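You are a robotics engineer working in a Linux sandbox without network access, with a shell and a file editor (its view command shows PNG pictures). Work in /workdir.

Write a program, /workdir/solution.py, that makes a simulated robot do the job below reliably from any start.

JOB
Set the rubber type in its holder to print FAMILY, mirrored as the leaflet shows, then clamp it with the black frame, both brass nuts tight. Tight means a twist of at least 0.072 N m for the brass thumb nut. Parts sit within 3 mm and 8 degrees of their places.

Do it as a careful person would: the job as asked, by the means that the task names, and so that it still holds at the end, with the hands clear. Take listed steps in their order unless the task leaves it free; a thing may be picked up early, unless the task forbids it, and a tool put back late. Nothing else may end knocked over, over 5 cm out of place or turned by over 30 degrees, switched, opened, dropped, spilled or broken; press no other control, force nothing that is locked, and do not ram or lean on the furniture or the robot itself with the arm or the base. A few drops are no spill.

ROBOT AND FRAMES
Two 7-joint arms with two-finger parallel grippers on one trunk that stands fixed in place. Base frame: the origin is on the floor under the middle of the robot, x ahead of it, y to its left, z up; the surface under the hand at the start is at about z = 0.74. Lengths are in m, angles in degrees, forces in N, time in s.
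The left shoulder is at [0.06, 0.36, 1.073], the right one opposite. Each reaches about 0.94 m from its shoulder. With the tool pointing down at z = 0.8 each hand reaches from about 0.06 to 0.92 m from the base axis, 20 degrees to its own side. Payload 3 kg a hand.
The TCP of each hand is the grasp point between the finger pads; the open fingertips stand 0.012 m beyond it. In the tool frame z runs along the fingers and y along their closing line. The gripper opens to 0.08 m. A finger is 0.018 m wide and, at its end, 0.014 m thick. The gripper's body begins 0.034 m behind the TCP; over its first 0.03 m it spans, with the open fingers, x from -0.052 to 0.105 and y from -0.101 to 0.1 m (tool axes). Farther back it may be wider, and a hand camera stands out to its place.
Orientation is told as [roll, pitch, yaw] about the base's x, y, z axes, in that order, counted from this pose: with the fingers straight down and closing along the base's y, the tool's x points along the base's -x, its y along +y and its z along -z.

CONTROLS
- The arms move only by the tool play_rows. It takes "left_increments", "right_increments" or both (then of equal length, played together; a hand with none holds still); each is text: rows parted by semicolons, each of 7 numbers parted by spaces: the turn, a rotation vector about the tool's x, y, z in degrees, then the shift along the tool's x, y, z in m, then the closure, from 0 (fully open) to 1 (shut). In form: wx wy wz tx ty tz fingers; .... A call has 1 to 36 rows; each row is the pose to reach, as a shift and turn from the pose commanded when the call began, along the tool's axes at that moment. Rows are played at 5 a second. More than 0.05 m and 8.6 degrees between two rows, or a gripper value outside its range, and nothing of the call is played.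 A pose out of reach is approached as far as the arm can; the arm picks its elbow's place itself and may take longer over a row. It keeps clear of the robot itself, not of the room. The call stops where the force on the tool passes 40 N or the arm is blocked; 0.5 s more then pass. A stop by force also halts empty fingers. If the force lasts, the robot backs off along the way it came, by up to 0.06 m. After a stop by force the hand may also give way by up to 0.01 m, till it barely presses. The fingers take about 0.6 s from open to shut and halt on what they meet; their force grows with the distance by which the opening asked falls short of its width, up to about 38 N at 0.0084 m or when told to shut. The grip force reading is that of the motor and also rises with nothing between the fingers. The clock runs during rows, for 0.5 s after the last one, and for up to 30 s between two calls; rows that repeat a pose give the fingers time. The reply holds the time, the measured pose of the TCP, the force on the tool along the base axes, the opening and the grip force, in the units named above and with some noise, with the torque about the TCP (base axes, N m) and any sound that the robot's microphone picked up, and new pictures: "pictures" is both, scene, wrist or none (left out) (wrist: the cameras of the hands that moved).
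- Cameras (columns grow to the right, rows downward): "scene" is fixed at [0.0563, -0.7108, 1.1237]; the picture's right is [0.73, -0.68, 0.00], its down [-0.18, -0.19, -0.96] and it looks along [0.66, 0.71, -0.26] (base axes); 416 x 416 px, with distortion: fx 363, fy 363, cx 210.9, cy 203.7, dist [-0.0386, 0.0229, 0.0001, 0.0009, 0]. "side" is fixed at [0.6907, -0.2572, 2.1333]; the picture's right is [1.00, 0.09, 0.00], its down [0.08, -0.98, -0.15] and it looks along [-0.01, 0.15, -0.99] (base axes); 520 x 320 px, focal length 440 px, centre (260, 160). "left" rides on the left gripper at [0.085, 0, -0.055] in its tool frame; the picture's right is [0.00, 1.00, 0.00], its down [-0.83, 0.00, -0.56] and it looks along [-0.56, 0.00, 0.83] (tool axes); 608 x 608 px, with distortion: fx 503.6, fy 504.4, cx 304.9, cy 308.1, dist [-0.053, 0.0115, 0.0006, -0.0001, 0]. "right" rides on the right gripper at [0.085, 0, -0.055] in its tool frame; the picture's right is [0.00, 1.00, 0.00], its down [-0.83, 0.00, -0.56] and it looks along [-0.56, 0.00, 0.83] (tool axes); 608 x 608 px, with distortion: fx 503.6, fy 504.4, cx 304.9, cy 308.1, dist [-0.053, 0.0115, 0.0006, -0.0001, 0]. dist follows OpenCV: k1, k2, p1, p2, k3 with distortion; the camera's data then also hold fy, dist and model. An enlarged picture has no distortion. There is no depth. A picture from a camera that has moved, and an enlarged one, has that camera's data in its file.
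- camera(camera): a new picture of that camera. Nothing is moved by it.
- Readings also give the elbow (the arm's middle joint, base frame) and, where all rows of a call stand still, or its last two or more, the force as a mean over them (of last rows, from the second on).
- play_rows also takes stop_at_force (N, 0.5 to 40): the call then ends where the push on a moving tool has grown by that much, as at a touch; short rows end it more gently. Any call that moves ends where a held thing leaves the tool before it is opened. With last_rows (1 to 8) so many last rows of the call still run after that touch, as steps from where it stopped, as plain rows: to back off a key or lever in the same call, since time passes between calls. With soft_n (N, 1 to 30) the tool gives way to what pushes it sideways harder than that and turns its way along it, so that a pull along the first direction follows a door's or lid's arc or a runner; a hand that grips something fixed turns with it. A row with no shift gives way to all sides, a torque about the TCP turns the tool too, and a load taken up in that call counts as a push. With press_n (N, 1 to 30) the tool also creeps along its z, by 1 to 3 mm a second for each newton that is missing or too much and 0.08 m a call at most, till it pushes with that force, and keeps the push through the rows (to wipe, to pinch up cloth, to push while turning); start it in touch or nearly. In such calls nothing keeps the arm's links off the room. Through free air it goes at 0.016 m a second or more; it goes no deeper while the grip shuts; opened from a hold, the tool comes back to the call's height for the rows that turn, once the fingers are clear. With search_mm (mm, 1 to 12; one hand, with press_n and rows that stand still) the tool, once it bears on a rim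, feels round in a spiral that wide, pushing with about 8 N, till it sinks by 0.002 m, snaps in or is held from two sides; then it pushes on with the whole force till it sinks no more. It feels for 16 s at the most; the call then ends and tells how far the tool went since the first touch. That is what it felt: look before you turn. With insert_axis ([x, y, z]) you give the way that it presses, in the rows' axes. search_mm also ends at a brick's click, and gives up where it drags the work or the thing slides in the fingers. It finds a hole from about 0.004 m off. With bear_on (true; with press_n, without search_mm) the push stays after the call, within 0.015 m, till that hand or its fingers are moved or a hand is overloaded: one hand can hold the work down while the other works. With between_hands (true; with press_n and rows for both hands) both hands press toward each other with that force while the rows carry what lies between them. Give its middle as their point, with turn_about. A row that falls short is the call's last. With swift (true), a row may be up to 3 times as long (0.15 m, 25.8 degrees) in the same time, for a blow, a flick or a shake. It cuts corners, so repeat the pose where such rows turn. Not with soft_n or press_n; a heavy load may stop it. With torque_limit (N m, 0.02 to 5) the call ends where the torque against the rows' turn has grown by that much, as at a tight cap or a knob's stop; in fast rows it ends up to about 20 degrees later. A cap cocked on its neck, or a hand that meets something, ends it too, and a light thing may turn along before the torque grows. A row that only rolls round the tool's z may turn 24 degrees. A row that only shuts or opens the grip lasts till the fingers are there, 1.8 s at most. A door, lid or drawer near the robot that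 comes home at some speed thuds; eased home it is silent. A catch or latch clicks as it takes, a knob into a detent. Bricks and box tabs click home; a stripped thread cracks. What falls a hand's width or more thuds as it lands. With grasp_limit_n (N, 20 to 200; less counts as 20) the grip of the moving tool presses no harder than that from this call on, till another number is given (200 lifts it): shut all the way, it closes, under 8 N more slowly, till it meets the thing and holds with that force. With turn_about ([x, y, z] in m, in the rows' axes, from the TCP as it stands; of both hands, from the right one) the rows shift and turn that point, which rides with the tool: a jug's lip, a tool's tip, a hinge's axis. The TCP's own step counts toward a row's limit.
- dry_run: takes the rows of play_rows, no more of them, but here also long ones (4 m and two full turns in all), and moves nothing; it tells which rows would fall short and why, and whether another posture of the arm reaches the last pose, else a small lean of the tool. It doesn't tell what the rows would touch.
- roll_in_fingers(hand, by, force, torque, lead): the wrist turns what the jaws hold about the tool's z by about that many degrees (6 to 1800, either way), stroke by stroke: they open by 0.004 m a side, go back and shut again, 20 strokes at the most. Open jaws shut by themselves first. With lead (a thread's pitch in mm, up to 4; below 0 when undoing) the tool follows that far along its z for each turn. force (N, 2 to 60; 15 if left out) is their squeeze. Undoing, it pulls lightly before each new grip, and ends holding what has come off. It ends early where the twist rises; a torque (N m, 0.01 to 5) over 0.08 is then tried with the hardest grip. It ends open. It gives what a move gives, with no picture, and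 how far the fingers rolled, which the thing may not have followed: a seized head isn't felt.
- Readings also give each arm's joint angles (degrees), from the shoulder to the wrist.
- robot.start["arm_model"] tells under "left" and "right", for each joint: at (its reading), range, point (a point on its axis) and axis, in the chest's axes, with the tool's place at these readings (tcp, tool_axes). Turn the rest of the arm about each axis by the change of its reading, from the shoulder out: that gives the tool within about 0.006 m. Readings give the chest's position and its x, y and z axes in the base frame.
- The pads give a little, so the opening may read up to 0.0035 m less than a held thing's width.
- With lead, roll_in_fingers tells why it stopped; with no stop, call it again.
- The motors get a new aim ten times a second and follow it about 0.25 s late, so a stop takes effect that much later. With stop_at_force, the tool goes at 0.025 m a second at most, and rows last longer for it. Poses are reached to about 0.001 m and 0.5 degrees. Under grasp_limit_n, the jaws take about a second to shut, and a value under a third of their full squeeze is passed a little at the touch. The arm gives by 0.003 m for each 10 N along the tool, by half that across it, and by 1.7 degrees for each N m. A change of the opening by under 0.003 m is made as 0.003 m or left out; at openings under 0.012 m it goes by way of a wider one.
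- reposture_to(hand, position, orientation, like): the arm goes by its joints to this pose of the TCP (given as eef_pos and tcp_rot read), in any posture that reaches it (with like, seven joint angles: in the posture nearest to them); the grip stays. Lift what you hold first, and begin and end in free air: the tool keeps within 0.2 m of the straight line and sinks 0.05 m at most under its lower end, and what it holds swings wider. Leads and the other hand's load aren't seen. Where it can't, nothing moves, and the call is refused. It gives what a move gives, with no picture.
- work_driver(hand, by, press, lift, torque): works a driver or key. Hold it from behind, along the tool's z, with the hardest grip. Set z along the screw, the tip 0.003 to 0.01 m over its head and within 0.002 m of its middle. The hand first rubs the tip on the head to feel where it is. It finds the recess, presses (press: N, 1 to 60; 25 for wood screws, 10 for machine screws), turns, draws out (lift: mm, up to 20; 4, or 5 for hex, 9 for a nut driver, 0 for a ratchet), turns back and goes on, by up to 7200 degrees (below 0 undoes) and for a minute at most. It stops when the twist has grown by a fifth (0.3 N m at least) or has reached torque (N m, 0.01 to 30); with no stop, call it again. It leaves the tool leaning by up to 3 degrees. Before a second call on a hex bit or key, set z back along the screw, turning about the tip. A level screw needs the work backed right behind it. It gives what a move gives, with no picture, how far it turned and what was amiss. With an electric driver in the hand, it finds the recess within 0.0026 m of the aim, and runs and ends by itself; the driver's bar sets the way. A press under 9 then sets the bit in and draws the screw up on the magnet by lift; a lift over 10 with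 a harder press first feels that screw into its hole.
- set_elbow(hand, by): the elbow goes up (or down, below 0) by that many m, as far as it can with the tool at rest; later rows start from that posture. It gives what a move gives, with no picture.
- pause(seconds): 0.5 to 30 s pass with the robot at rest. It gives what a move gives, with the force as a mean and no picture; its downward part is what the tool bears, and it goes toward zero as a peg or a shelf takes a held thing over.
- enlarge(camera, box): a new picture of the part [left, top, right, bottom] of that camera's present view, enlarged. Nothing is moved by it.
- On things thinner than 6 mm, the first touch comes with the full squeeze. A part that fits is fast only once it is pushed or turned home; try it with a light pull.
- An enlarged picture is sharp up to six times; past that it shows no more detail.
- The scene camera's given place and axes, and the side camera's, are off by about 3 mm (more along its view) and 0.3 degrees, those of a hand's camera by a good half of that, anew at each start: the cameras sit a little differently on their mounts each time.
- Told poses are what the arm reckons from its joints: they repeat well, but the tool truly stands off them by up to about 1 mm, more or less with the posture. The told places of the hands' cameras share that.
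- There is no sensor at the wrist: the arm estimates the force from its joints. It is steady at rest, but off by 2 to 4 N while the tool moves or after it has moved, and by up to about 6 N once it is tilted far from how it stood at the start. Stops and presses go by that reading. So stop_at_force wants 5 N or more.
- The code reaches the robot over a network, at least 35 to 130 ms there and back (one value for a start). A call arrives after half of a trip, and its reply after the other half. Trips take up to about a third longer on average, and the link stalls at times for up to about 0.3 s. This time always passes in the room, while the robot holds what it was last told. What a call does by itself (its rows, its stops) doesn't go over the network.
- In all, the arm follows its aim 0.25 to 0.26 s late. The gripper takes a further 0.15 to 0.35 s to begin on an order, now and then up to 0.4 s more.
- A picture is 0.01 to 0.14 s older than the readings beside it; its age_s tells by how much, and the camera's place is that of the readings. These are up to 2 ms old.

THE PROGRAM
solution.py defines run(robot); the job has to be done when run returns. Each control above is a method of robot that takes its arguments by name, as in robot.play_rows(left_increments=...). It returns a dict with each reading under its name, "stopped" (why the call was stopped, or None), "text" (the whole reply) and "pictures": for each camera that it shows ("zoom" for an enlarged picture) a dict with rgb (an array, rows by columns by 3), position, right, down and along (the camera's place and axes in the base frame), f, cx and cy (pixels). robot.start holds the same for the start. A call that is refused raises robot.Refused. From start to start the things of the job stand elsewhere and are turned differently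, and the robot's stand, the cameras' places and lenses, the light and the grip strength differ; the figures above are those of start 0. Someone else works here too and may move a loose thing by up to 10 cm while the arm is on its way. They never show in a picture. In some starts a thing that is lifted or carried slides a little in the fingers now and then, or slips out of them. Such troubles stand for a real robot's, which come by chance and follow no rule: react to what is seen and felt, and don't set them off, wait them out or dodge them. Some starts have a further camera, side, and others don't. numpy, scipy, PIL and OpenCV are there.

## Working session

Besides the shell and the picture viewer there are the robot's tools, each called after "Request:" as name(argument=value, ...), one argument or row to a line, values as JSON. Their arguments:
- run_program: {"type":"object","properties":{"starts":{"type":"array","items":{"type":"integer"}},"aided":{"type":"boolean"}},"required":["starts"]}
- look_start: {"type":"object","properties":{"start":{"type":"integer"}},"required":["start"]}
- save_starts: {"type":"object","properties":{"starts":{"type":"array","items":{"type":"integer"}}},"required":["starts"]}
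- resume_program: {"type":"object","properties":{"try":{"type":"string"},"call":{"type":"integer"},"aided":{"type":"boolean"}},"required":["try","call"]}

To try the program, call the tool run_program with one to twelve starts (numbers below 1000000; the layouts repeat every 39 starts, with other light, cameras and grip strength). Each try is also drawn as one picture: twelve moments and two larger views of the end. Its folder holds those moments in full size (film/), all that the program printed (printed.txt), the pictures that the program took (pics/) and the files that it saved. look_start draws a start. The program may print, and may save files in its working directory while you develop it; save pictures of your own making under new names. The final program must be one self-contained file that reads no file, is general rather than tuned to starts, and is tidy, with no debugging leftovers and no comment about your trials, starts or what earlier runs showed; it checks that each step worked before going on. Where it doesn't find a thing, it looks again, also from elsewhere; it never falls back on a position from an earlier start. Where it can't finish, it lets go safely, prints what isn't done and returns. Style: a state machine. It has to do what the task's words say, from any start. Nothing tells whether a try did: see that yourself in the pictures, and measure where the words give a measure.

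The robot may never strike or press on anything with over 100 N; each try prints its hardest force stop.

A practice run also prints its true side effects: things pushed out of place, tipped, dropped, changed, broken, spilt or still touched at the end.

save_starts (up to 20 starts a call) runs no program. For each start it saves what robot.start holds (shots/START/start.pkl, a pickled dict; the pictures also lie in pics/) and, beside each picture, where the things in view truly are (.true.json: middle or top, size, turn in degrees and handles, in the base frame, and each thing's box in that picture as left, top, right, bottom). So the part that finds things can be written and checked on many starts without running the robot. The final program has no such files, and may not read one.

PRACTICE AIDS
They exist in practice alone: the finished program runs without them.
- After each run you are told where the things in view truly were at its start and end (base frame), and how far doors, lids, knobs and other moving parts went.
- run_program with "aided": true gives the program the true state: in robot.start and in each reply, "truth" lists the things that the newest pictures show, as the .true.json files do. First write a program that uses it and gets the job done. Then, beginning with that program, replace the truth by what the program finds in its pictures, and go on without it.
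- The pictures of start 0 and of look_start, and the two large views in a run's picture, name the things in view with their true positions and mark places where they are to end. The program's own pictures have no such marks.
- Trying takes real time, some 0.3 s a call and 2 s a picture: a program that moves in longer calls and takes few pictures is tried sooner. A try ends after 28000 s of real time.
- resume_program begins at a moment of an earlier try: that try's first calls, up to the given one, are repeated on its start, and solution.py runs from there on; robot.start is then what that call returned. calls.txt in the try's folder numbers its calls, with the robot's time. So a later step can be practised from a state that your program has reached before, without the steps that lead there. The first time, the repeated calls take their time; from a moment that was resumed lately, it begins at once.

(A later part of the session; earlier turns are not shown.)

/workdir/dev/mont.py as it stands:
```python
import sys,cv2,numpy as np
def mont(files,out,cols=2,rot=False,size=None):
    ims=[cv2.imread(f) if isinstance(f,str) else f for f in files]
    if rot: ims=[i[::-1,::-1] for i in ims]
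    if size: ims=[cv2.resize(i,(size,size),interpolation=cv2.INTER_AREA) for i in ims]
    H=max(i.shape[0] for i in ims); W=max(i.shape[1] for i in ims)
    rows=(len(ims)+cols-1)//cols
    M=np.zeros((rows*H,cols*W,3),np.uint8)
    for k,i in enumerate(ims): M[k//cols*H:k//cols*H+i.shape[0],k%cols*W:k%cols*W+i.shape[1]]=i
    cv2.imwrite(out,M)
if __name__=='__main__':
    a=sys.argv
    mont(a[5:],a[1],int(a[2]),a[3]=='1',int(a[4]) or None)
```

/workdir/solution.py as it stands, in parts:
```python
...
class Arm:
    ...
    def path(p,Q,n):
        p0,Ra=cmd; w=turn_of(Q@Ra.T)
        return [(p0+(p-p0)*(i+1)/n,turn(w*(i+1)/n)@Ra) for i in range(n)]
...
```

View /tmp/leaf.png

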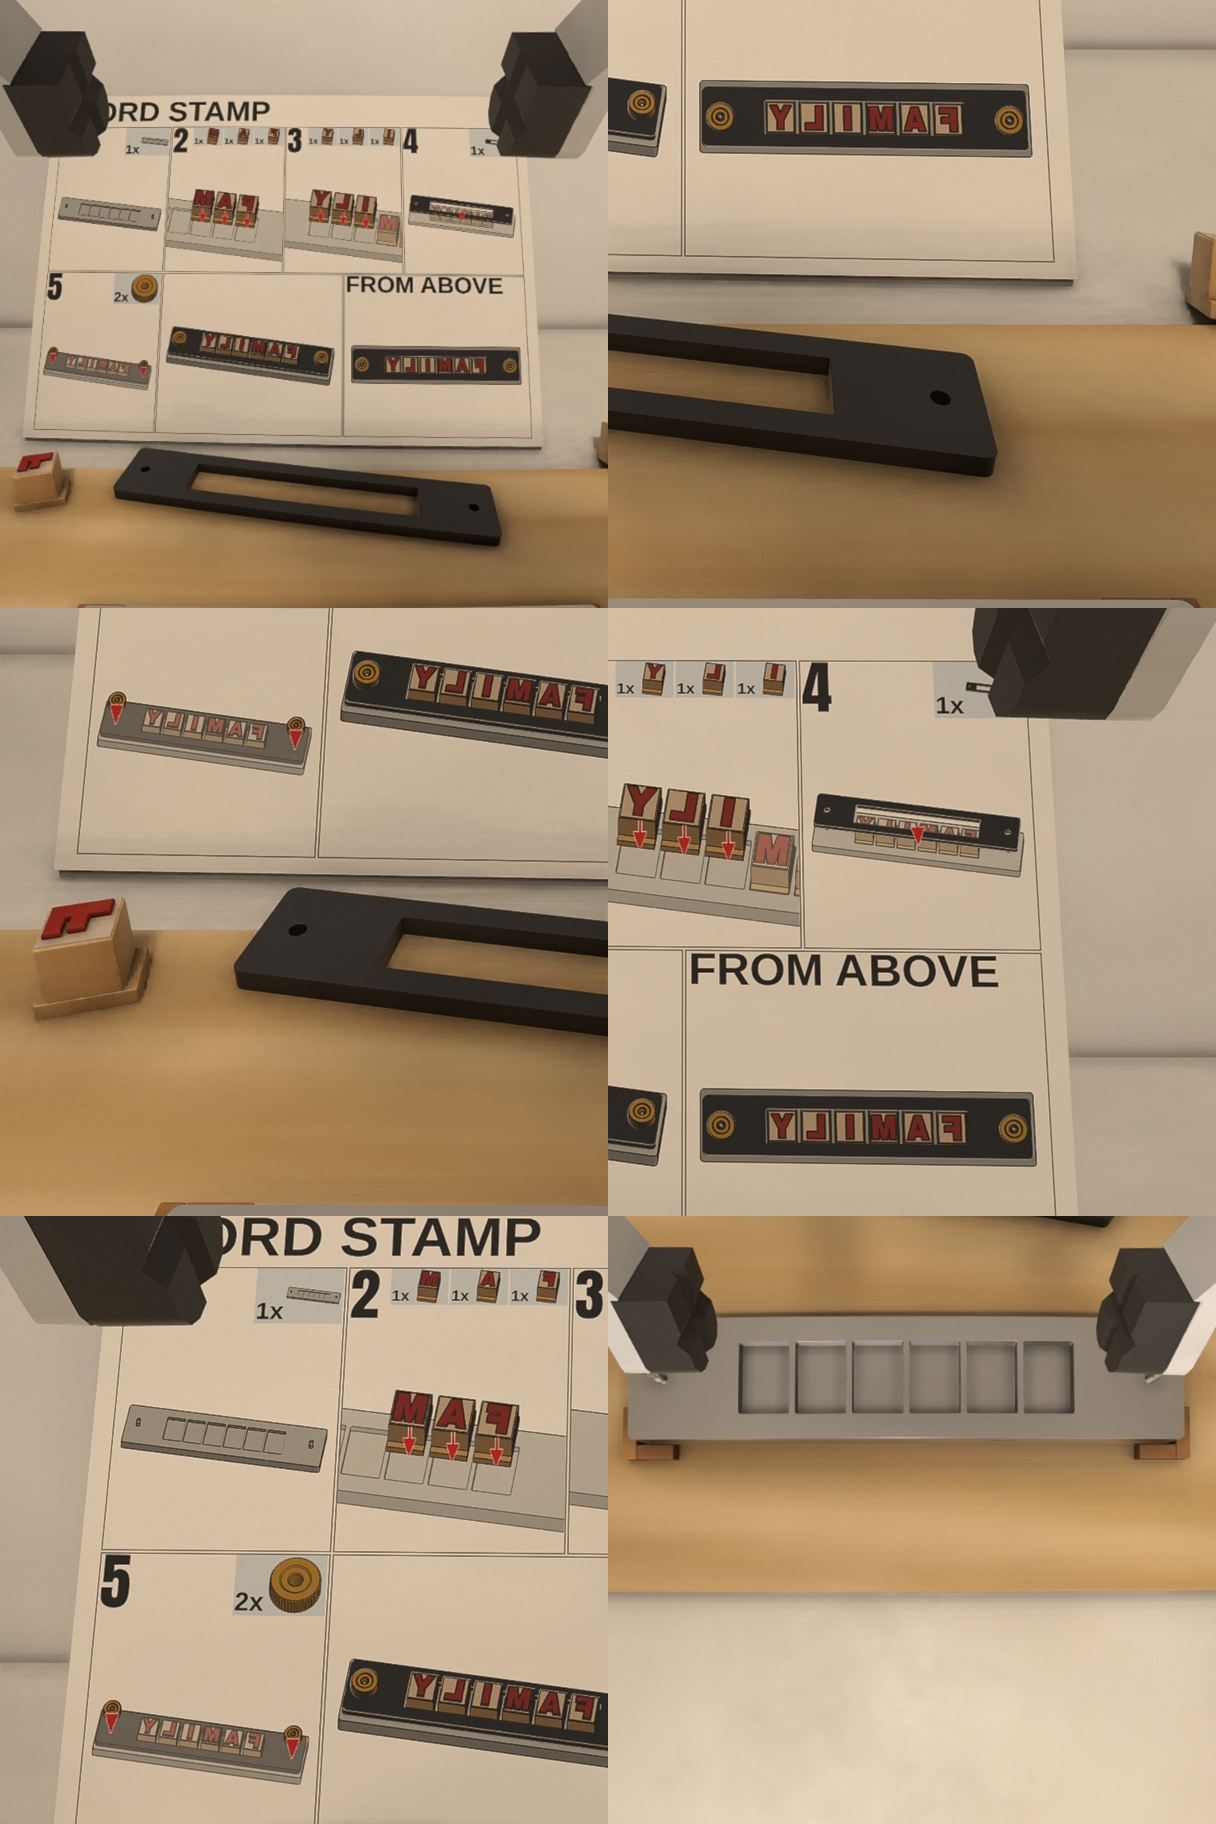

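```bash
cd /workdir; df -h . | tail -1; python3 - <<'E'
import pickle,numpy as np,cv2,json,sys
sys.path.insert(0,'dev')
from mont import mont
s=pickle.load(open('shots/0/start.pkl','rb'))
print(s['arm_model'])
ims=[]
for i in range(39):
    s=pickle.load(open(f'shots/{i}/start.pkl','rb'))
    print(i,s['left_eef_pos'],s['left_tcp_rot'],s['right_eef_pos'],s['right_tcp_rot'],s['chest position'],list(s['pictures']))
    if 'side' in s['pictures'] and len(ims)<12: ims.append(s['pictures']['side']['rgb'][...,::-1].copy()); cv2.putText(ims[-1],str(i),(5,20),0,0.7,(0,0,255),2)
mont(ims,'/tmp/m.png',3)
E
```

```text
/dev/vda        252G  1.9G   80G   3% /
{'left': {'at': [4.76, -6.98, 4.91, 129.96, 0.7, 56.98, 9.22], 'range': [[-164.0, 164.0], [-99.0, 99.0], [-164.0, 164.0], [6.0, 174.0], [-164.0, 164.0], [-33.0, 179.0], [-209.0, 119.0]], 'point': [[0.06, 0.36, 0.0], [0.06, 0.36, 0.0], [0.0217, 0.3632, 0.3137], [0.1024, 0.3494, 0.3236], [0.4645, 0.2895, 0.1837], [0.4645, 0.2895, 0.1837], [0.5514, 0.2753, 0.0767]], 'axis': [[0.0, 0.0, -1.0], [0.0829, 0.9966, 0.0], [0.1211, -0.0101, -0.9926], [0.1672, 0.9859, 0.0104], [-0.8277, 0.1347, 0.5447], [0.1607, 0.987, 0.0001], [-0.0002, -0.0001, 1.0]], 'slides': [False, False, False, False, False, False, False], 'tcp': [0.5514, 0.2753, -0.0233], 'tool_axes': [[-1.0, 0.0004, -0.0002], [0.0004, 1.0, 0.0001], [0.0002, 0.0001, -1.0]]}, 'right': {'at': [11.33, 16.14, 4.48, 109.63, -1.53, 54.27, 16.51], 'range': [[-164.0, 164.0], [-99.0, 99.0], [-164.0, 164.0], [6.0, 174.0], [-164.0, 164.0], [-33.0, 179.0], [-209.0, 119.0]], 'point': [[0.06, -0.36, 0.0], [0.06, -0.36, 0.0], [0.1461, -0.3428, 0.3035], [0.2223, -0.3209, 0.2807], [0.568, -0.2207, 0.1235], [0.568, -0.2207, 0.1235], [0.6524, -0.1956, 0.0166]], 'axis': [[0.0, 0.0, 1.0], [-0.1964, 0.9805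, 0.0], [0.2725, 0.0546, 0.9606], [-0.2693, 0.9628, 0.0217], [0.7785, 0.2309, -0.5836], [-0.2843, 0.9587, 0.0], [0.0004, 0.0002, -1.0]], 'slides': [False, False, False, False, False, False, False], 'tcp': [0.6525, -0.1956, -0.0834], 'tool_axes': [[-1.0, -0.0002, -0.0004], [-0.0002, 1.0, 0.0002], [0.0004, 0.0002, -1.0]]}}
0 [0.5512, 0.2756, 1.0496] [0.0, 0.0, 0.0] [0.6526, -0.1955, 0.9896] [0.0, 0.0, 0.0] [0.0001, -0.0001, 1.0729] ['scene', 'right', 'left', 'side']
1 [0.52, 0.3316, 1.0595] [0.0, 0.0, 0.1] [0.5545, -0.1119, 1.0661] [0.0, 0.0, 0.1] [0.0001, 0.0, 1.0729] ['scene', 'right', 'left', 'side']
2 [0.4829, 0.3022, 1.0437] [0.0, 0.0, 0.0] [0.6769, -0.1616, 0.9882] [0.0, 0.0, 0.0] [-0.0001, -0.0001, 1.073] ['scene', 'right', 'left', 'side']
3 [0.5601, 0.1905, 1.0075] [0.0, 0.0, 0.1] [0.5557, -0.2872, 0.9887] [0.0, 0.0, 0.1] [-0.0002, 0.0001, 1.073] ['scene', 'right', 'left', 'side']
4 [0.5763, 0.2952, 1.0207] [0.0, 0.0, 0.0] [0.5132, -0.1798, 1.0679] [0.0, -0.1, 0.2] [-0.0001, 0.0, 1.073] ['scene', 'right', 'left', 'side']
5 [0.5384, 0.3467, 1.0904] [0.0, 0.0, 0.0] [0.507, -0.1466, 1.0594] [0.0, 0.0, 0.0] [-0.0001, -0.0, 1.0729] ['scene', 'right', 'left', 'side']
6 [0.5812, 0.3436, 1.0522] [0.0, 0.0, -0.1] [0.5996, -0.1705, 1.0443] [0.0, 0.0, 0.0] [0.0002, 0.0, 1.0731] ['scene', 'right', 'left', 'side']
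7 [0.5842, 0.3081, 1.0654] [0.0, 0.0, 0.0] [0.5839, -0.1952, 1.0821] [0.0, 0.0, 0.0] [0.0, 0.0001, 1.073] ['scene', 'right', 'left', 'side']
8 [0.4583, 0.2389, 1.0678] [0.0, 0.0, 0.0] [0.5325, -0.245, 1.095] [0.0, 0.0, 0.1] [-0.0001, -0.0, 1.073] ['scene', 'right', 'left', 'side']
9 [0.491, 0.2497, 1.0557] [0.0, 0.1, 0.1] [0.6542, -0.1941, 1.0588] [0.0, 0.0, 0.0] [-0.0001, -0.0, 1.073] ['scene', 'right', 'left', 'side']
10 [0.5059, 0.3555, 1.0287] [0.0, 0.0, 0.0] [0.6514, -0.1448, 0.996] [-0.1, 0.0, -0.1] [-0.0001, -0.0, 1.0731] ['scene', 'right', 'left', 'side']
11 [0.5879, 0.243, 1.0715] [0.0, 0.0, 0.0] [0.5545, -0.246, 0.9913] [-0.1, -0.1, 0.3] [0.0002, 0.0001, 1.073] ['scene', 'right', 'left', 'side']
12 [0.5126, 0.3372, 1.0865] [0.0, 0.0, 0.1] [0.5736, -0.1787, 1.0309] [0.1, -0.1, 0.0] [-0.0, -0.0002, 1.0729] ['scene', 'right', 'left', 'side']
13 [0.5062, 0.2137, 1.0847] [0.0, 0.0, 0.0] [0.6426, -0.2041, 0.9916] [0.0, 0.0, 0.1] [-0.0, 0.0002, 1.073] ['scene', 'right', 'left', 'side']
14 [0.4868, 0.2695, 1.0486] [0.0, 0.0, 0.0] [0.5565, -0.2095, 1.0924] [0.0, 0.0, 0.0] [-0.0001, 0.0, 1.0729] ['scene', 'right', 'left', 'side']
15 [0.5557, 0.1976, 1.0373] [0.0, 0.0, 0.0] [0.6519, -0.2449, 1.0769] [0.0, -0.1, 0.0] [-0.0, 0.0, 1.0729] ['scene', 'right', 'left', 'side']
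16 [0.5513, 0.2847, 1.0034] [0.0, 0.0, 0.0] [0.6236, -0.1932, 0.9966] [0.0, 0.0, 0.1] [-0.0, -0.0001, 1.073] ['scene', 'right', 'left', 'side']
17 [0.5094, 0.2453, 1.0869] [0.0, 0.0, 0.0] [0.4908, -0.2351, 1.0449] [0.0, 0.0, 0.0] [-0.0, -0.0, 1.0731] ['scene', 'right', 'left', 'side']
18 [0.5784, 0.3255, 1.0515] [0.0, 0.0, 0.1] [0.6817, -0.1528, 1.0964] [0.0, -0.1, 0.1] [-0.0, -0.0001, 1.0729] ['scene', 'right', 'left', 'side']
19 [0.5098, 0.3822, 1.0934] [0.0, 0.0, 0.1] [0.6595, -0.2018, 1.0371] [0.0, 0.0, 0.1] [-0.0001, 0.0001, 1.0728] ['scene', 'right', 'left', 'side']
20 [0.4998, 0.1838, 1.0519] [0.0, 0.0, 0.0] [0.4718, -0.3032, 1.0911] [0.2, -0.1, 0.5] [0.0001, 0.0003, 1.0731] ['scene', 'right', 'left', 'side']
21 [0.5287, 0.2682, 1.0307] [0.0, 0.0, 0.0] [0.5302, -0.2387, 1.0611] [0.0, 0.1, -0.1] [0.0, -0.0, 1.073] ['scene', 'right', 'left', 'side']
22 [0.5339, 0.3361, 1.0924] [0.0, -0.1, 0.1] [0.6425, -0.2145, 1.035] [0.0, 0.0, 0.0] [-0.0, 0.0001, 1.0731] ['scene', 'right', 'left', 'side']
23 [0.5186, 0.3264, 1.0565] [0.0, 0.0, 0.0] [0.6129, -0.1505, 1.0399] [0.0, 0.0, 0.0] [0.0, -0.0001, 1.0728] ['scene', 'right', 'left', 'side']
24 [0.5225, 0.3314, 1.0055] [0.0, 0.0, 0.0] [0.4094, -0.0331, 1.0832] [0.0, 0.0, 0.1] [0.0001, -0.0001, 1.0727] ['scene', 'right', 'left', 'side']
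25 [0.5401, 0.3632, 1.0194] [0.0, 0.0, 0.0] [0.5287, -0.1597, 1.0848] [-0.1, -0.2, -0.1] [0.0, 0.0001, 1.073] ['scene', 'right', 'left', 'side']
26 [0.5119, 0.3662, 1.0138] [-0.1, 0.0, 0.1] [0.5089, -0.1336, 1.0822] [0.0, 0.0, -0.1] [0.0001, 0.0001, 1.073] ['scene', 'right', 'left', 'side']
27 [0.5839, 0.2815, 1.077] [0.0, 0.0, 0.1] [0.5325, -0.1176, 1.0025] [0.0, 0.0, 0.0] [-0.0, -0.0002, 1.0731] ['scene', 'right', 'left', 'side']
28 [0.489, 0.2432, 1.0329] [0.0, 0.0, 0.1] [0.6237, -0.2461, 1.0792] [0.0, 0.0, 0.1] [-0.0001, 0.0001, 1.0727] ['scene', 'right', 'left', 'side']
29 [0.495, 0.3011, 1.0443] [-0.1, 0.0, 0.2] [0.5784, -0.1482, 1.0477] [0.0, 0.0, 0.0] [0.0001, -0.0001, 1.0729] ['scene', 'right', 'left', 'side']
30 [0.6749, 0.1657, 1.0028] [0.0, 0.0, 0.0] [0.483, -0.2809, 1.057] [0.0, 0.0, 0.0] [0.0001, 0.0, 1.0731] ['scene', 'right', 'left', 'side']
31 [0.5521, 0.257, 1.0365] [0.0, 0.0, 0.0] [0.6292, -0.2677, 1.0612] [0.0, 0.0, 0.0] [0.0, 0.0, 1.073] ['scene', 'right', 'left', 'side']
32 [0.5137, 0.2518, 1.0839] [0.0, 0.0, 0.0] [0.6554, -0.2316, 1.0741] [0.1, 0.0, 0.1] [-0.0, 0.0001, 1.0729] ['scene', 'right', 'left', 'side']
33 [0.4791, 0.3054, 1.0755] [0.0, 0.0, 0.1] [0.5143, -0.2017, 1.0829] [0.0, 0.0, 0.0] [0.0, 0.0, 1.0728] ['scene', 'right', 'left', 'side']
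34 [0.5146, 0.2725, 1.0505] [0.0, 0.0, -0.1] [0.5852, -0.2579, 1.01] [0.0, 0.0, 0.0] [0.0, -0.0, 1.0731] ['scene', 'right', 'left', 'side']
35 [0.6269, 0.1827, 1.08] [0.0, 0.0, 0.0] [0.6024, -0.3239, 1.0393] [0.0, 0.0, 0.0] [0.0001, 0.0, 1.0731] ['scene', 'right', 'left', 'side']
36 [0.5928, 0.2912, 1.0596] [0.0, 0.0, 0.1] [0.5294, -0.2293, 1.096] [0.0, 0.0, 0.1] [0.0, 0.0001, 1.073] ['scene', 'right', 'left', 'side']
37 [0.6147, 0.2534, 1.0408] [0.0, 0.0, 0.0] [0.617, -0.3207, 1.054] [0.0, 0.0, 0.0] [0.0001, 0.0, 1.073] ['scene', 'right', 'left', 'side']
38 [0.5644, 0.1843, 1.0338] [0.0, -0.1, 0.0] [0.5358, -0.2432, 1.0675] [0.0, 0.0, 0.0] [0.0002, -0.0001, 1.0731] ['scene', 'right', 'left', 'side']
```

View /tmp/m.png

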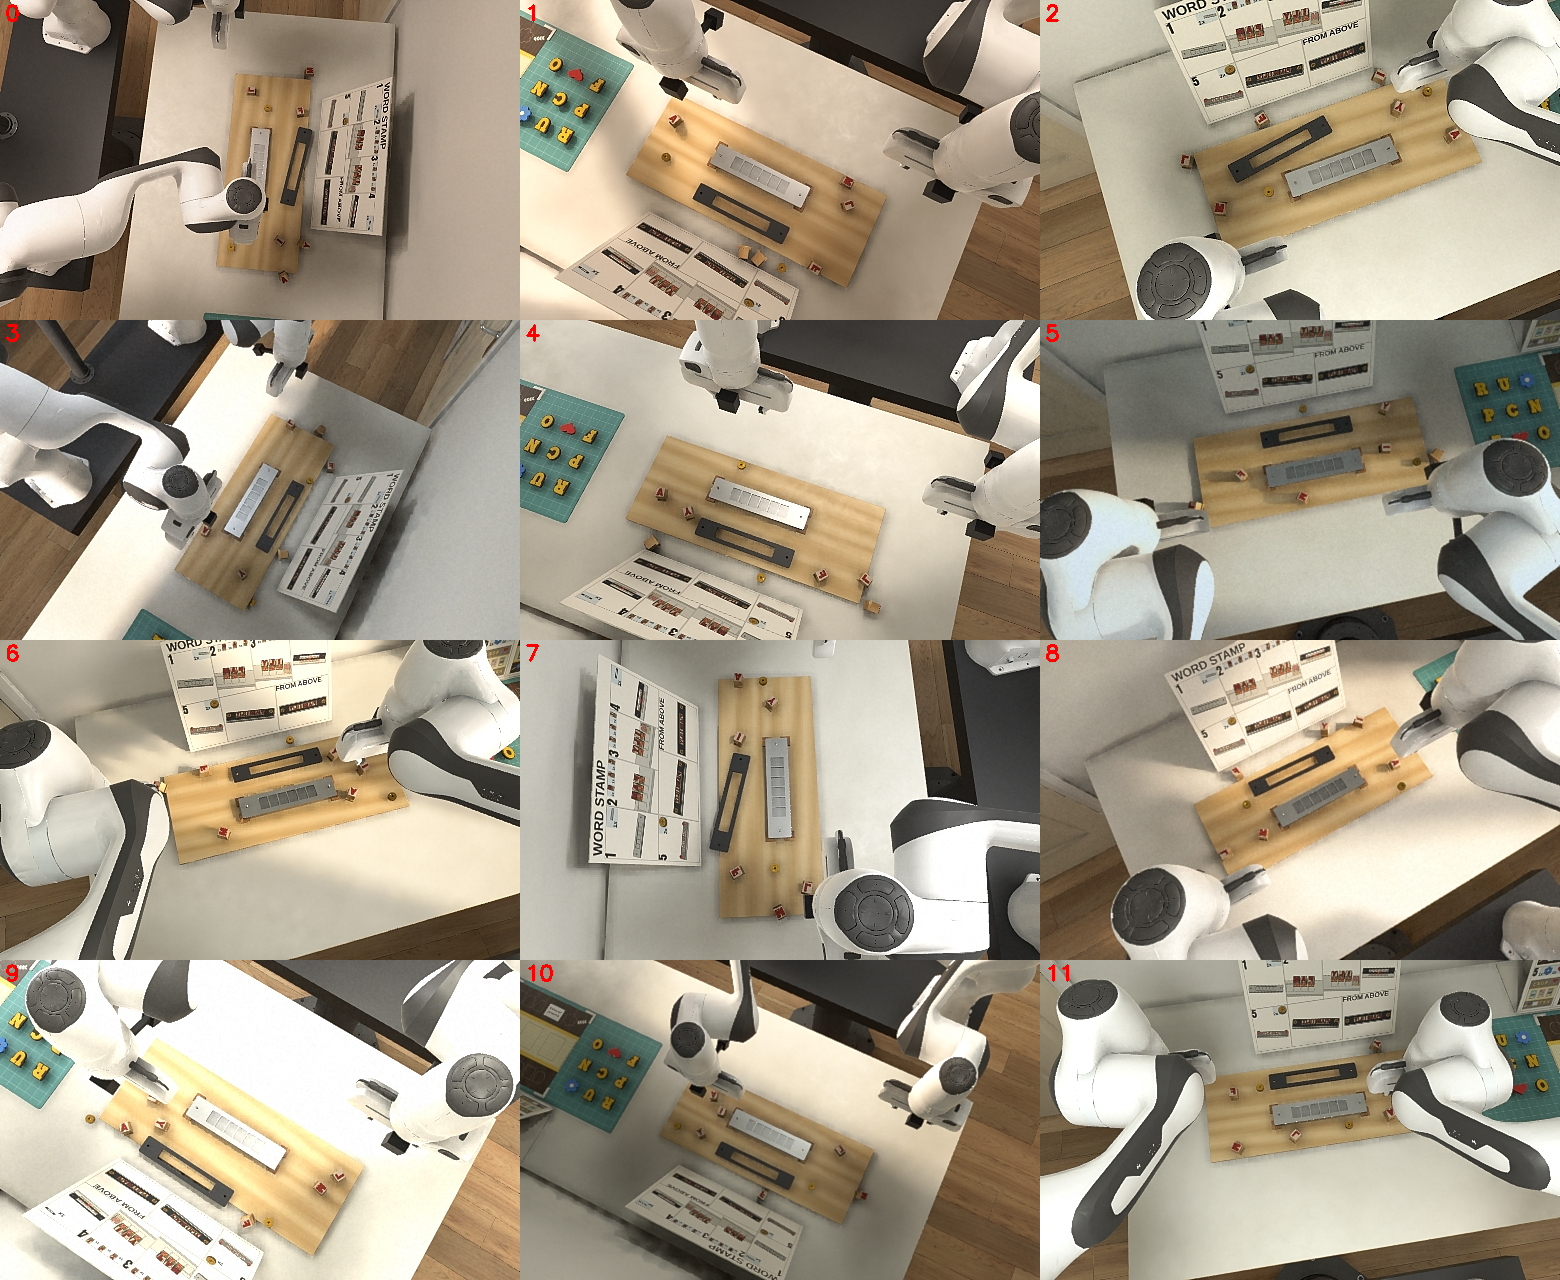

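```bash
mkdir -p /workdir/src && cd /workdir/src && cat > a_geom.py <<'E'
import itertools
import math

import cv2
import numpy as np
from scipy.spatial.transform import Rotation

MM = 1e-3
X, Y, Z = np.eye(3)
DOWN = np.diag([-1.0, 1.0, -1.0])


# ---------------------------------------------------------------- geometry

def turn(axis, degrees):
    """The rotation about a unit axis."""
    return cv2.Rodrigues(np.asarray(axis, float) * math.radians(degrees))[0]


def turn_of(matrix):
    """The rotation vector of a rotation, in degrees."""
    return Rotation.from_matrix(matrix).as_rotvec(degrees=True)


def unit(vector):
    return vector / (np.linalg.norm(vector, axis=-1, keepdims=True) + 1e-12)


def angle(a, b):
    return np.degrees(np.arccos(np.clip((unit(a) * unit(b)).sum(-1), -1, 1)))


def swing(a, b):
    """The shortest rotation that takes direction a to direction b."""
    axis = np.cross(a, b)
    if np.linalg.norm(axis) < 1e-9:
        axis = np.cross(a, Y if abs(unit(a)[1]) < 0.9 else X)
    return turn(unit(axis), angle(a, b))


def pose(rotation=np.eye(3), place=(0, 0, 0)):
    matrix = np.eye(4)
    matrix[:3, :3], matrix[:3, 3] = rotation, place
    return matrix


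def inverse(matrix):
    return np.linalg.inv(matrix)


def carry(matrix, points):
    return np.asarray(points, float) @ matrix[:3, :3].T + matrix[:3, 3]


def shifted(matrix, shift):
    return pose(matrix[:3, :3], matrix[:3, 3] + shift)


def gap(a, b):
    """The distance and the angle between two poses."""
    return np.linalg.norm(a[:3, 3] - b[:3, 3]), np.linalg.norm(turn_of(a[:3, :3].T @ b[:3, :3]))


def hand_turn(yaw, pitch=0.0, roll=0.0):
    """The tool's axes when it points down, is rolled and pitched, and then turned about the vertical."""
    return turn(Z, yaw) @ turn(Y, pitch) @ turn(X, roll) @ DOWN


def lean_and_yaw(rotation):
    """Splits the tool's axes into a lean (a rotation vector) after a turn about the vertical."""
    lean = swing(-Z, rotation[:, 2])
    flat = lean.T @ rotation @ DOWN
    return turn_of(lean), math.degrees(math.atan2(flat[1, 0], flat[0, 0]))

E
cat > b_arm.py <<'E'

# ---------------------------------------------------------------- arms

CAMERA_AXES = np.array([[0.0, 1.0, 0.0], [-0.8269, 0.0, -0.5624], [-0.5624, 0.0, 0.8269]]).T
CAMERA_PLACE = np.array([85, 0, -55]) * MM
FULL_OPENING = 80 * MM
EASY_POSTURE = np.array([5.0, 15.0, 0.0, 110.0, 0.0, 55.0, 5.0])


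class Chain:
    """The kinematics of one arm, for many poses at once."""

    def __init__(self, start, side):
        model = start['arm_model'][side]
        chest = pose(np.array(start['chest axes']).T, start['chest position'])
        self.zero = np.radians(model['at'])
        self.limits = np.radians(model['range'])
        self.points = carry(chest, model['point'])
        self.axes = unit(np.array(model['axis']) @ chest[:3, :3].T)
        self.tool = chest @ pose(Rotation.from_matrix(np.array(model['tool_axes']).T).as_matrix(), model['tcp'])

    def forward(self, joints):
        """The tool's axes, its place and the Jacobian for each row of joint angles."""
        rotation, shift = np.tile(np.eye(3), (len(joints), 1, 1)), np.zeros((len(joints), 3))
        axes, points = [], []
        for axis, point, change in zip(self.axes, self.points, (joints - self.zero).T):
            axes.append(rotation @ axis)
            points.append(rotation @ point + shift)
            rotation = rotation @ Rotation.from_rotvec(change[:, None] * axis).as_matrix()
            shift = points[-1] - rotation @ point
        place = rotation @ self.tool[:3, 3] + shift
        axes, points = np.stack(axes, 1), np.stack(points, 1)
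        jacobian = np.concatenate([np.cross(axes, place[:, None] - points), 0.3 * axes], 2)
        return rotation @ self.tool[:3, :3], place, jacobian.transpose(0, 2, 1)

    def solve(self, poses):
        """Joint angles in degrees for tool poses, elbow up, and whether each pose was met."""
        poses = np.asarray(poses)
        joints = np.tile(np.radians(EASY_POSTURE), (len(poses), 1))
        freedom = np.array([1, 1, 0.15, 1, 1, 1, 1])
        rotation = self.forward(joints)[0]
        twist = rotation.transpose(0, 2, 1) @ poses[:, :3, :3]
        sense = np.sign(self.axes[6] @ self.tool[:3, 2])
        joints[:, 6] += sense * np.arctan2(twist[:, 1, 0] - twist[:, 0, 1], twist[:, 0, 0] + twist[:, 1, 1])
        for _ in range(22):
            rotation, place, jacobian = self.forward(joints)
            spin = Rotation.from_matrix(poses[:, :3, :3] @ rotation.transpose(0, 2, 1)).as_rotvec()
            error = np.c_[poses[:, :3, 3] - place, 0.3 * spin]
            jacobian = jacobian * freedom
            gram = jacobian @ jacobian.transpose(0, 2, 1) + 1e-4 * np.eye(6)
            step = (jacobian.transpose(0, 2, 1) @ np.linalg.solve(gram, error[..., None]))[..., 0] * freedom
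            joints += step / np.maximum(1, abs(step).max(1, keepdims=True) / 0.4)
            joints[:, 3] = joints[:, 3].clip(math.radians(28), None)
        middle = self.limits[6].mean()
        joints[:, 6] = (joints[:, 6] - middle + math.pi) % math.tau - math.pi + middle
        return np.degrees(joints), np.linalg.norm(error, axis=1) < 1 * MM

    def ease(self, poses):
        """For each pose, how many degrees the joints keep from a limit or a stretched arm; below 0 if out of reach."""
        joints, met = self.solve(poses)
        limits = np.degrees(self.limits)
        limits[3, 0] = 28
        return np.where(met, np.minimum(joints - limits[:, 0], limits[:, 1] - joints).min(1), -90)


class Arm:
    """One arm with its gripper and camera."""

    def __init__(self, robot, side):
        self.robot, self.side = robot, side
        self.sign = 1 if side == 'left' else -1
        self.reply = robot.start
        self.chain = Chain(robot.start, side)
        self.closure = 1 - min(self.opening / FULL_OPENING, 1)
        self.told_mount = inverse(self.pose) @ camera_pose(robot.start['pictures'][side])
        self.mount = self.told_mount

    @property
    def pose(self):
        axes = Rotation.from_euler('xyz', self.reply[self.side + '_tcp_rot'], degrees=True).as_matrix()
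        return pose(axes @ DOWN, self.reply[self.side + '_eef_pos'])

    @property
    def opening(self):
        return self.reply[self.side + '_opening']

    def call(self, control, **arguments):
        """Calls a control of the robot, keeps its readings and tells why it stopped, if it did."""
        self.reply = getattr(self.robot, control)(**arguments)
        return self.reply['stopped']

    def play(self, poses, **options):
        origin = inverse(self.pose)
        steps = [origin @ goal for goal in poses]
        rows = [[*turn_of(step[:3, :3]), *step[:3, 3], self.closure] for step in steps]
        text = ';'.join(' '.join(f'{value:.5f}' for value in row) for row in rows)
        return self.call('play_rows', **{self.side + '_increments': text}, pictures='none', **options)

    def path(self, goal, stride, twist):
        """Poses on a straight line to the goal; the hand turns the way round that its last joint allows."""
        start = self.pose
        (lean0, yaw0), (lean1, yaw1) = lean_and_yaw(start[:3, :3]), lean_and_yaw(goal[:3, :3])
        wrist = self.chain.solve([goal])[0][0, 6] - self.reply[self.side + '_joint angles'][6]
        expected = wrist * np.sign(self.chain.axes[6] @ self.chain.tool[:3, 2]) * -1
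        spin = (yaw1 - yaw0 - expected + 180) % 360 - 180 + expected
        line = goal[:3, 3] - start[:3, 3]
        count = math.ceil(max(np.linalg.norm(line) / stride, (abs(spin) + np.linalg.norm(lean1 - lean0)) / twist, 1))
        poses = []
        for share in np.linspace(0, 1, count + 1)[1:]:
            lean = Rotation.from_rotvec(lean0 + share * (lean1 - lean0), degrees=True).as_matrix()
            poses.append(pose(lean @ hand_turn(yaw0 + share * spin), start[:3, 3] + share * line))
        return poses

    def move(self, goal, stride=35 * MM, twist=7.0, rest=1, **options):
        """Moves in a straight line, so much a row, and rests there for some rows; tells why it stopped short."""
        poses = self.path(goal, stride, twist) + [goal] * rest
        while poses:
            count = len(poses) if len(poses) <= 36 else min(36, len(poses) - 6)
            stopped = self.play(poses[:count], **options)
            if stopped:
                return stopped
            poses = poses[count:]
        return None

    def grip(self, opening):
        self.closure = 1 - min(opening / FULL_OPENING, 1)
        return self.play([self.pose] * 2)

    def view(self, target=None, width=None):
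        """A picture of the hand's camera: the whole, or an enlarged one of so much width around a point."""
        if target is None:
            return View(self.robot.camera(camera=self.side)['pictures'][self.side], self)
        lens = self.robot.start['pictures'][self.side]
        size = lens['rgb'].shape[0]
        x, y, depth = carry(inverse(self.pose @ self.mount), target)
        half = int(np.clip(lens['f'] * width / depth / 2, size / 11.5, size / 2))
        column, row = np.clip([lens['cx'] + lens['f'] * x / depth, lens['cy'] + lens['f'] * y / depth],
                              half, size - half).astype(int).tolist()
        box = [column - half, row - half, column + half, row + half]
        return View(self.robot.enlarge(camera=self.side, box=box)['pictures']['zoom'], self)


def camera_pose(picture):
    axes = np.array([picture['right'], picture['down'], picture['along']], float).T
    return pose(Rotation.from_matrix(axes).as_matrix(), picture['position'])


def looking_at(target, distance, yaw, pitch=0.0):
    """The tool pose at which the hand's camera has a point in the middle of its picture."""
    axes = hand_turn(yaw, pitch)
    return pose(axes, target - axes @ (CAMERA_PLACE + distance * CAMERA_AXES[:, 2]))

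E
cat > /workdir/dev/collect.py <<'E'

class View:
    def __init__(s,pic,arm):
        s.d={k:v for k,v in pic.items() if k!='rgb'}
        s.d['png']=cv2.imencode('.png',pic['rgb'])[1]
        s.d.update(side=arm.side,opening=arm.opening,tool=arm.pose,told_mount=arm.told_mount,joints=arm.reply[arm.side+'_joint angles'])
import pickle,time
def run(robot):
    rng=np.random.default_rng(1)
    arms={s:Arm(robot,s) for s in ('left','right')}
    truth={}
    def upd(rep):
        for t in rep.get('truth',[]):
            truth.setdefault((t['name'],round(t['centre'][0],2),round(t['centre'][1],2)),t)
    upd(robot.start)
    log={}
    def mv(a,T):
        st=a.move(T,rest=2)
        g=gap(a.pose,T)
        q=a.chain.solve([T])[0][0]
        if st or g[0]>0.003 or g[1]>1.5: print('OFF',a.side,st,g,a.reply['text'][:200])
        log.setdefault('ik',[]).append((a.side,T,q,a.reply[a.side+'_joint angles']))
    def park(a): mv(a,pose(hand_turn(0),[0.38,0.42*a.sign,1.02]))
    park(arms['left'])
    a=arms['right']
    mv(a,looking_at(np.array([0.66,-0.05,0.75]),0.48,0,22)); log['first']=a.view().d
    H=[np.array(t['centre']) for t in truth.values() if 'holder' in t['name']][0]
    for side in ('right','left'):
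        a=arms[side]
        for yaw,pitch,dy in ((0,16,0.19),(-35*a.sign,10,0.17)):
            mv(a,looking_at(H+[0.04,dy*a.sign,-0.01],0.42,yaw,pitch))
            r=robot.camera(camera=side); upd(r)
            log.setdefault('survey',[]).append(View(r['pictures'][side],a).d)
        for yaw in (-40,40):
            if side=='right':
                mv(a,looking_at(H+[0.05,0,0],0.30,yaw,8)); log.setdefault('holder',[]).append(a.view().d)
        for t in list(truth.values()):
            n=t['name']
            if not (('type ' in n and len(n)==13) or 'nut' in n): continue
            c=np.array(t['centre'])
            if (c[1]>0)!=(side=='left'): continue
            if any(np.linalg.norm(c-e['truth']['centre'])<0.01 for e in log.get('parts',[])): continue
            P=c+rng.uniform(-1,1,3)*[0.008,0.008,0]; P[2]=0.76
            vs=[]
            for yaw in (-35,35):
                for D in (0.2,0.25,0.3,0.35):
                    T=looking_at(P,D,yaw)
                    if a.chain.ease([T])[0]>8: break
                mv(a,T); vs.append(a.view(P,0.09).d)
            log.setdefault('parts',[]).append(dict(truth=t,P=P,views=vs))
        park(a)
    log['truth']=list(truth.values())
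    pickle.dump(log,open('log.pkl','wb'))
    print('parts',len(log['parts']),a.reply['t'])
E
cd /workdir; cat src/a_geom.py src/b_arm.py dev/collect.py > solution.py
python3 - <<'E'
import pickle,time,numpy as np
from solution import *
class R: pass
r=R(); r.start=pickle.load(open('shots/0/start.pkl','rb'))
for side in ('left','right'):
    a=Arm(r,side)
    print(a.told_mount.round(4))
    Ts=[pose(hand_turn(y),[0.665,-0.07,0.78]) for y in range(-180,180,30)]
    t=time.time(); q,ok=a.chain.solve(Ts); print(time.time()-t); print(q.round(0),ok,a.chain.ease(Ts).round())
    for y in (-170,-90,90,170):
        print(y,[round(lean_and_yaw(T[:3,:3])[1]) for T in a.path(pose(hand_turn(y),[0.665,-0.07,0.78]),0.035,7)][::4])
    t=time.time(); a.chain.solve(Ts*50); print(time.time()-t)
E
```

```text
[[-9.000e-04 -8.271e-01 -5.620e-01  8.390e-02]
 [ 1.000e+00 -1.200e-03  2.000e-04 -4.000e-04]
 [-9.000e-04 -5.620e-01  8.271e-01 -5.420e-02]
 [ 0.000e+00  0.000e+00  0.000e+00  1.000e+00]]
0.010965347290039062
[[  35.   57.    0.   74.   -0.   49. -144.]
 [  35.   57.    0.   74.   -0.   49. -114.]
 [  35.   57.    0.   74.   -0.   49.  -84.]
 [  35.   57.    0.   74.   -0.   49.  -54.]
 [  35.   57.    0.   74.   -0.   49.  -24.]
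 [  35.   57.    0.   74.   -0.   49.    6.]
 [  35.   57.    0.   74.   -0.   49.   36.]
 [  35.   57.    0.   74.   -0.   49.   66.]
 [  35.   57.    0.   74.   -0.   49.   96.]
 [  35.   57.    0.   74.   -0.   49.  126.]
 [  35.   57.    0.   74.   -0.   49. -204.]
 [  35.   57.    0.   74.   -0.   49. -174.]] [ True  True  True  True  True  True  True  True  True  True  True  True] [42. 42. 42. 42. 42. 42. 42. 42. 23. -7.  5. 35.]
-170 [-7, -34, -61, -88, -116, -143, -170]
-90 [-7, -35, -62, -90]
90 [7, 35, 62, 90]
170 [-7, -34, -61, -88, -115, -142, -170]
0.1136622428894043
[[-4.000e-04 -8.269e-01 -5.624e-01  8.570e-02]
 [ 1.000e+00 -8.000e-04  6.000e-04  1.600e-03]
 [-1.000e-03 -5.624e-01  8.269e-01 -5.520e-02]
 [ 0.000e+00  0.000e+00  0.000e+00  1.000e+00]]
0.010994672775268555
[[  25.   45.    0.   97.   -0.   38. -154.]
 [  25.   45.    0.   97.   -0.   38. -184.]
 [  25.   45.    0.   97.   -0.   38. -214.]
 [  25.   45.    0.   97.   -0.   38.  116.]
 [  25.   45.    0.   97.   -0.   38.   86.]
 [  25.   45.    0.   97.   -0.   38.   56.]
 [  25.   45.    0.   97.   -0.   38.   26.]
 [  25.   45.    0.   97.   -0.   38.   -4.]
 [  25.   45.    0.   97.   -0.   38.  -34.]
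 [  25.   45.    0.   97.   -0.   38.  -64.]
 [  25.   45.    0.   97.   -0.   38.  -94.]
 [  25.   45.    0.   97.   -0.   38. -124.]] [ True  True  True  True  True  True  True  True  True  True  True  True] [54. 25. -5.  3. 33. 54. 54. 54. 54. 54. 54. 54.]
-170 [7, 34, 61, 88, 115, 142, 170]
-90 [-7, -35, -62, -90]
90 [7, 35, 62, 90]
170 [7, 34, 61, 88, 116, 143, 170]
0.11366796493530273
```

Request:
run_program(
  starts=[1,25],
  aided=true,
)

```text
start 1: the program ran to its end; ended at 79 s after 49 calls; force stops 0; side effects: none; picture: runs/009_start1/film.png
truly, at the start (base frame, m): rubber type f middle [0.757, 0.251, 0.765], turned 174.0 degrees; rubber type a middle [0.584, -0.233, 0.765], turned 70.0 degrees; rubber type m middle [0.533, 0.234, 0.765], turned -3.0 degrees; rubber type i middle [0.798, 0.12, 0.751], turned -18.0 degrees; rubber type l middle [0.584, 0.26, 0.765], turned -135.0 degrees; rubber type y middle [0.801, 0.081, 0.751], turned -3.0 degrees; black clamp frame middle [0.72, 0.03, 0.753], turned -90.0 degrees; brass thumb nut middle [0.792, 0.18, 0.745], turned 20.0 degrees; brass thumb nut middle [0.679, -0.208, 0.754], turned -155.0 degrees; metal type holder middle [0.615, 0.03, 0.764], turned -90.0 degrees; rubber type board middle [0.64, 0.03, 0.748], turned -90.0 degrees
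truly, at the end (base frame, m): rubber type f middle [0.757, 0.251, 0.765], turned 174.0 degrees; rubber type a middle [0.584, -0.233, 0.765], turned 70.0 degrees; rubber type m middle [0.533, 0.234, 0.765], turned -3.0 degrees; rubber type i middle [0.798, 0.12, 0.751], turned -18.0 degrees; rubber type l middle [0.584, 0.26, 0.765], turned -135.0 degrees; rubber type y middle [0.801, 0.081, 0.751], turned -3.0 degrees; black clamp frame middle [0.72, 0.03, 0.753], turned -90.0 degrees; brass thumb nut middle [0.792, 0.18, 0.745], turned 20.0 degrees; brass thumb nut middle [0.679, -0.208, 0.754], turned -155.0 degrees; foam sticker f middle [0.59, -0.473, 0.754], turned -90.0 degrees; red foam heart middle [0.587, -0.539, 0.754], turned -90.0 degrees; foam sticker o middle [0.59, -0.605, 0.754], turned -90.0 degrees; foam sticker p middle [0.668, -0.473, 0.754], turned -90.0 degrees; foam sticker c middle [0.668, -0.539, 0.754], turned -90.0 degrees; foam sticker n middle [0.668, -0.605, 0.754], turned -90.0 degrees
parts 8 79.3

start 25: the program ran to its end; ended at 79 s after 49 calls; force stops 0; side effects: none; picture: runs/009_start25/film.png
truly, at the start (base frame, m): rubber type f middle [0.804, 0.248, 0.751], turned 145.0 degrees; rubber type a middle [0.783, -0.222, 0.756], turned 1.0 degrees; rubber type m middle [0.561, 0.351, 0.761], turned -7.0 degrees; rubber type i middle [0.783, -0.086, 0.76], turned 91.0 degrees; rubber type l middle [0.596, 0.269, 0.765], turned -87.0 degrees; rubber type y middle [0.681, -0.158, 0.765], turned -144.0 degrees; black clamp frame middle [0.72, 0.03, 0.753], turned -90.0 degrees; brass thumb nut middle [0.658, 0.207, 0.754], turned 116.0 degrees; brass thumb nut middle [0.758, -0.289, 0.75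], turned -163.0 degrees; metal type holder middle [0.615, 0.03, 0.764], turned -90.0 degrees; rubber type board middle [0.64, 0.03, 0.748], turned -90.0 degrees
truly, at the end (base frame, m): rubber type f middle [0.804, 0.248, 0.751], turned 145.0 degrees; rubber type a middle [0.783, -0.222, 0.756], turned 1.0 degrees; rubber type m middle [0.561, 0.351, 0.761], turned -7.0 degrees; rubber type i middle [0.783, -0.086, 0.76], turned 91.0 degrees; rubber type l middle [0.596, 0.269, 0.765], turned -87.0 degrees; rubber type y middle [0.681, -0.158, 0.765], turned -144.0 degrees; black clamp frame middle [0.72, 0.03, 0.753], turned -90.0 degrees; brass thumb nut middle [0.658, 0.207, 0.754], turned 116.0 degrees; brass thumb nut middle [0.758, -0.289, 0.75], turned -163.0 degrees; foam sticker f middle [0.59, -0.473, 0.754], turned -90.0 degrees; red foam heart middle [0.587, -0.539, 0.754], turned -90.0 degrees; foam sticker o middle [0.59, -0.605, 0.754], turned -90.0 degrees; foam sticker p middle [0.668, -0.473, 0.754], turned -90.0 degrees; foam sticker c middle [0.668, -0.539, 0.754], turned -90.0 degrees; foam sticker n middle [0.668, -0.605, 0.754], turned -90.0 degrees
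parts 8 79.3
```

```bash
cd /workdir; cat > dev/show.py <<'E'
import sys,pickle,cv2,numpy as np
sys.path.insert(0,'/workdir/dev')
from mont import mont
L=pickle.load(open(sys.argv[1]+'/log.pkl','rb'))
dec=lambda d: cv2.imdecode(d['png'],1)[::-1,::-1,::-1].copy()
mont([dec(d) for d in [L['first']]+L['survey']+L['holder'][:1]],'/tmp/s.png',3)
mont([dec(d) for p in L['parts'] for d in p['views']],'/tmp/p.png',4,size=400)
for s,T,q,j in L['ik']: print(s,np.round(q),np.round(j))
E
python3 dev/show.py runs/009_start25 | head -50
```

```text
left [-10. -37.  -0. 162.  -0.  56. -10.] [ -6. -38.  -5. 162.  -4.  56.  -8.]
right [ 25.  31.   0.  63.  10. 106.  27.] [ 20.  32.   9.  62.   6. 106.  29.]
right [19. 12.  0. 99.  5. 84. 18.] [ 14.  12.   6. 100.   4.  83.  18.]
right [ 18.   4.   0. 112.  -3.  74. -15.] [ 12.   5.   7. 111.  -3.  74. -14.]
right [35. 35.  1. 84.  8. 64. 72.] [30. 35.  7. 84.  4. 63. 74.]
right [32. 30.  0. 89. -1. 68. -7.] [ 20.  31.  16.  89. -10.  69.  -2.]
right [13. 43.  0. 84. -0. 52. 48.] [14. 43. -1. 85.  1. 52. 48.]
right [ 10.  42.   0.  87.  -0.  51. -24.] [  2.  43.  11.  86. -10.  52. -20.]
right [22. 53.  0. 67. -0. 60. 57.] [22. 53. -0. 67.  0. 60. 57.]
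right [ 20.  50.   0.  72.  -0.  58. -15.] [ 12.  51.  11.  72. -10.  58. -10.]
right [ 19.  31.   0. 107.  -0.  43.  55.] [ 21.  31.  -1. 106.   1.  43.  54.]
right [ 17.  29.   0. 109.  -0.  42. -18.] [  7.  30.  11. 109.  -8.  42. -13.]
right [ 8. 36.  0. 98. -0. 46. 43.] [11. 36. -3. 98.  3. 46. 41.]
right [  5.  35.   0.  99.   0.  46. -30.] [ -3.  35.   9.  99.  -7.  46. -26.]
right [-10. -37.  -0. 162.  -0.  56. -10.] [-14. -37.   3. 162.   2.  56. -13.]
left [ 13.   9.   0. 103.   4.  83.  13.] [  6.   9.   8. 104.   2.  83.  14.]
left [ 13.   2.   0. 115.  -4.  72. -21.] [  4.   2.   9. 115.  -4.  73. -21.]
left [  7.  44.   0.  83.  -0.  53. -28.] [  2.  44.   6.  83.  -6.  53. -25.]
left [10. 45.  0. 81. -0. 54. 45.] [14. 45. -6. 81.  5. 54. 42.]
left [  0.   9.  -0. 142.   0.  29. -35.] [ -4.   9.   4. 142.  -0.  29. -35.]
left [  4.   9.  -0. 142.   0.  29.  39.] [  6.   9.  -2. 142.   0.  29.  38.]
left [  9.  14.   0. 135.  -0.  32. -26.] [  1.  14.   8. 135.  -4.  32. -24.]
left [ 12.  14.   0. 133.  -0.  32.  47.] [ 13.  14.  -1. 134.   1.  32.  47.]
left [ 13.  23.   0. 119.  -0.  38. -21.] [  4.  24.  10. 119.  -6.  38. -17.]
left [ 16.  24.   0. 117.  -0.  38.  52.] [ 18.  24.  -2. 117.   1.  38.  51.]
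left [-10. -37.  -0. 162.  -0.  56. -10.] [  2. -39. -13. 162. -10.  56.  -2.]
```

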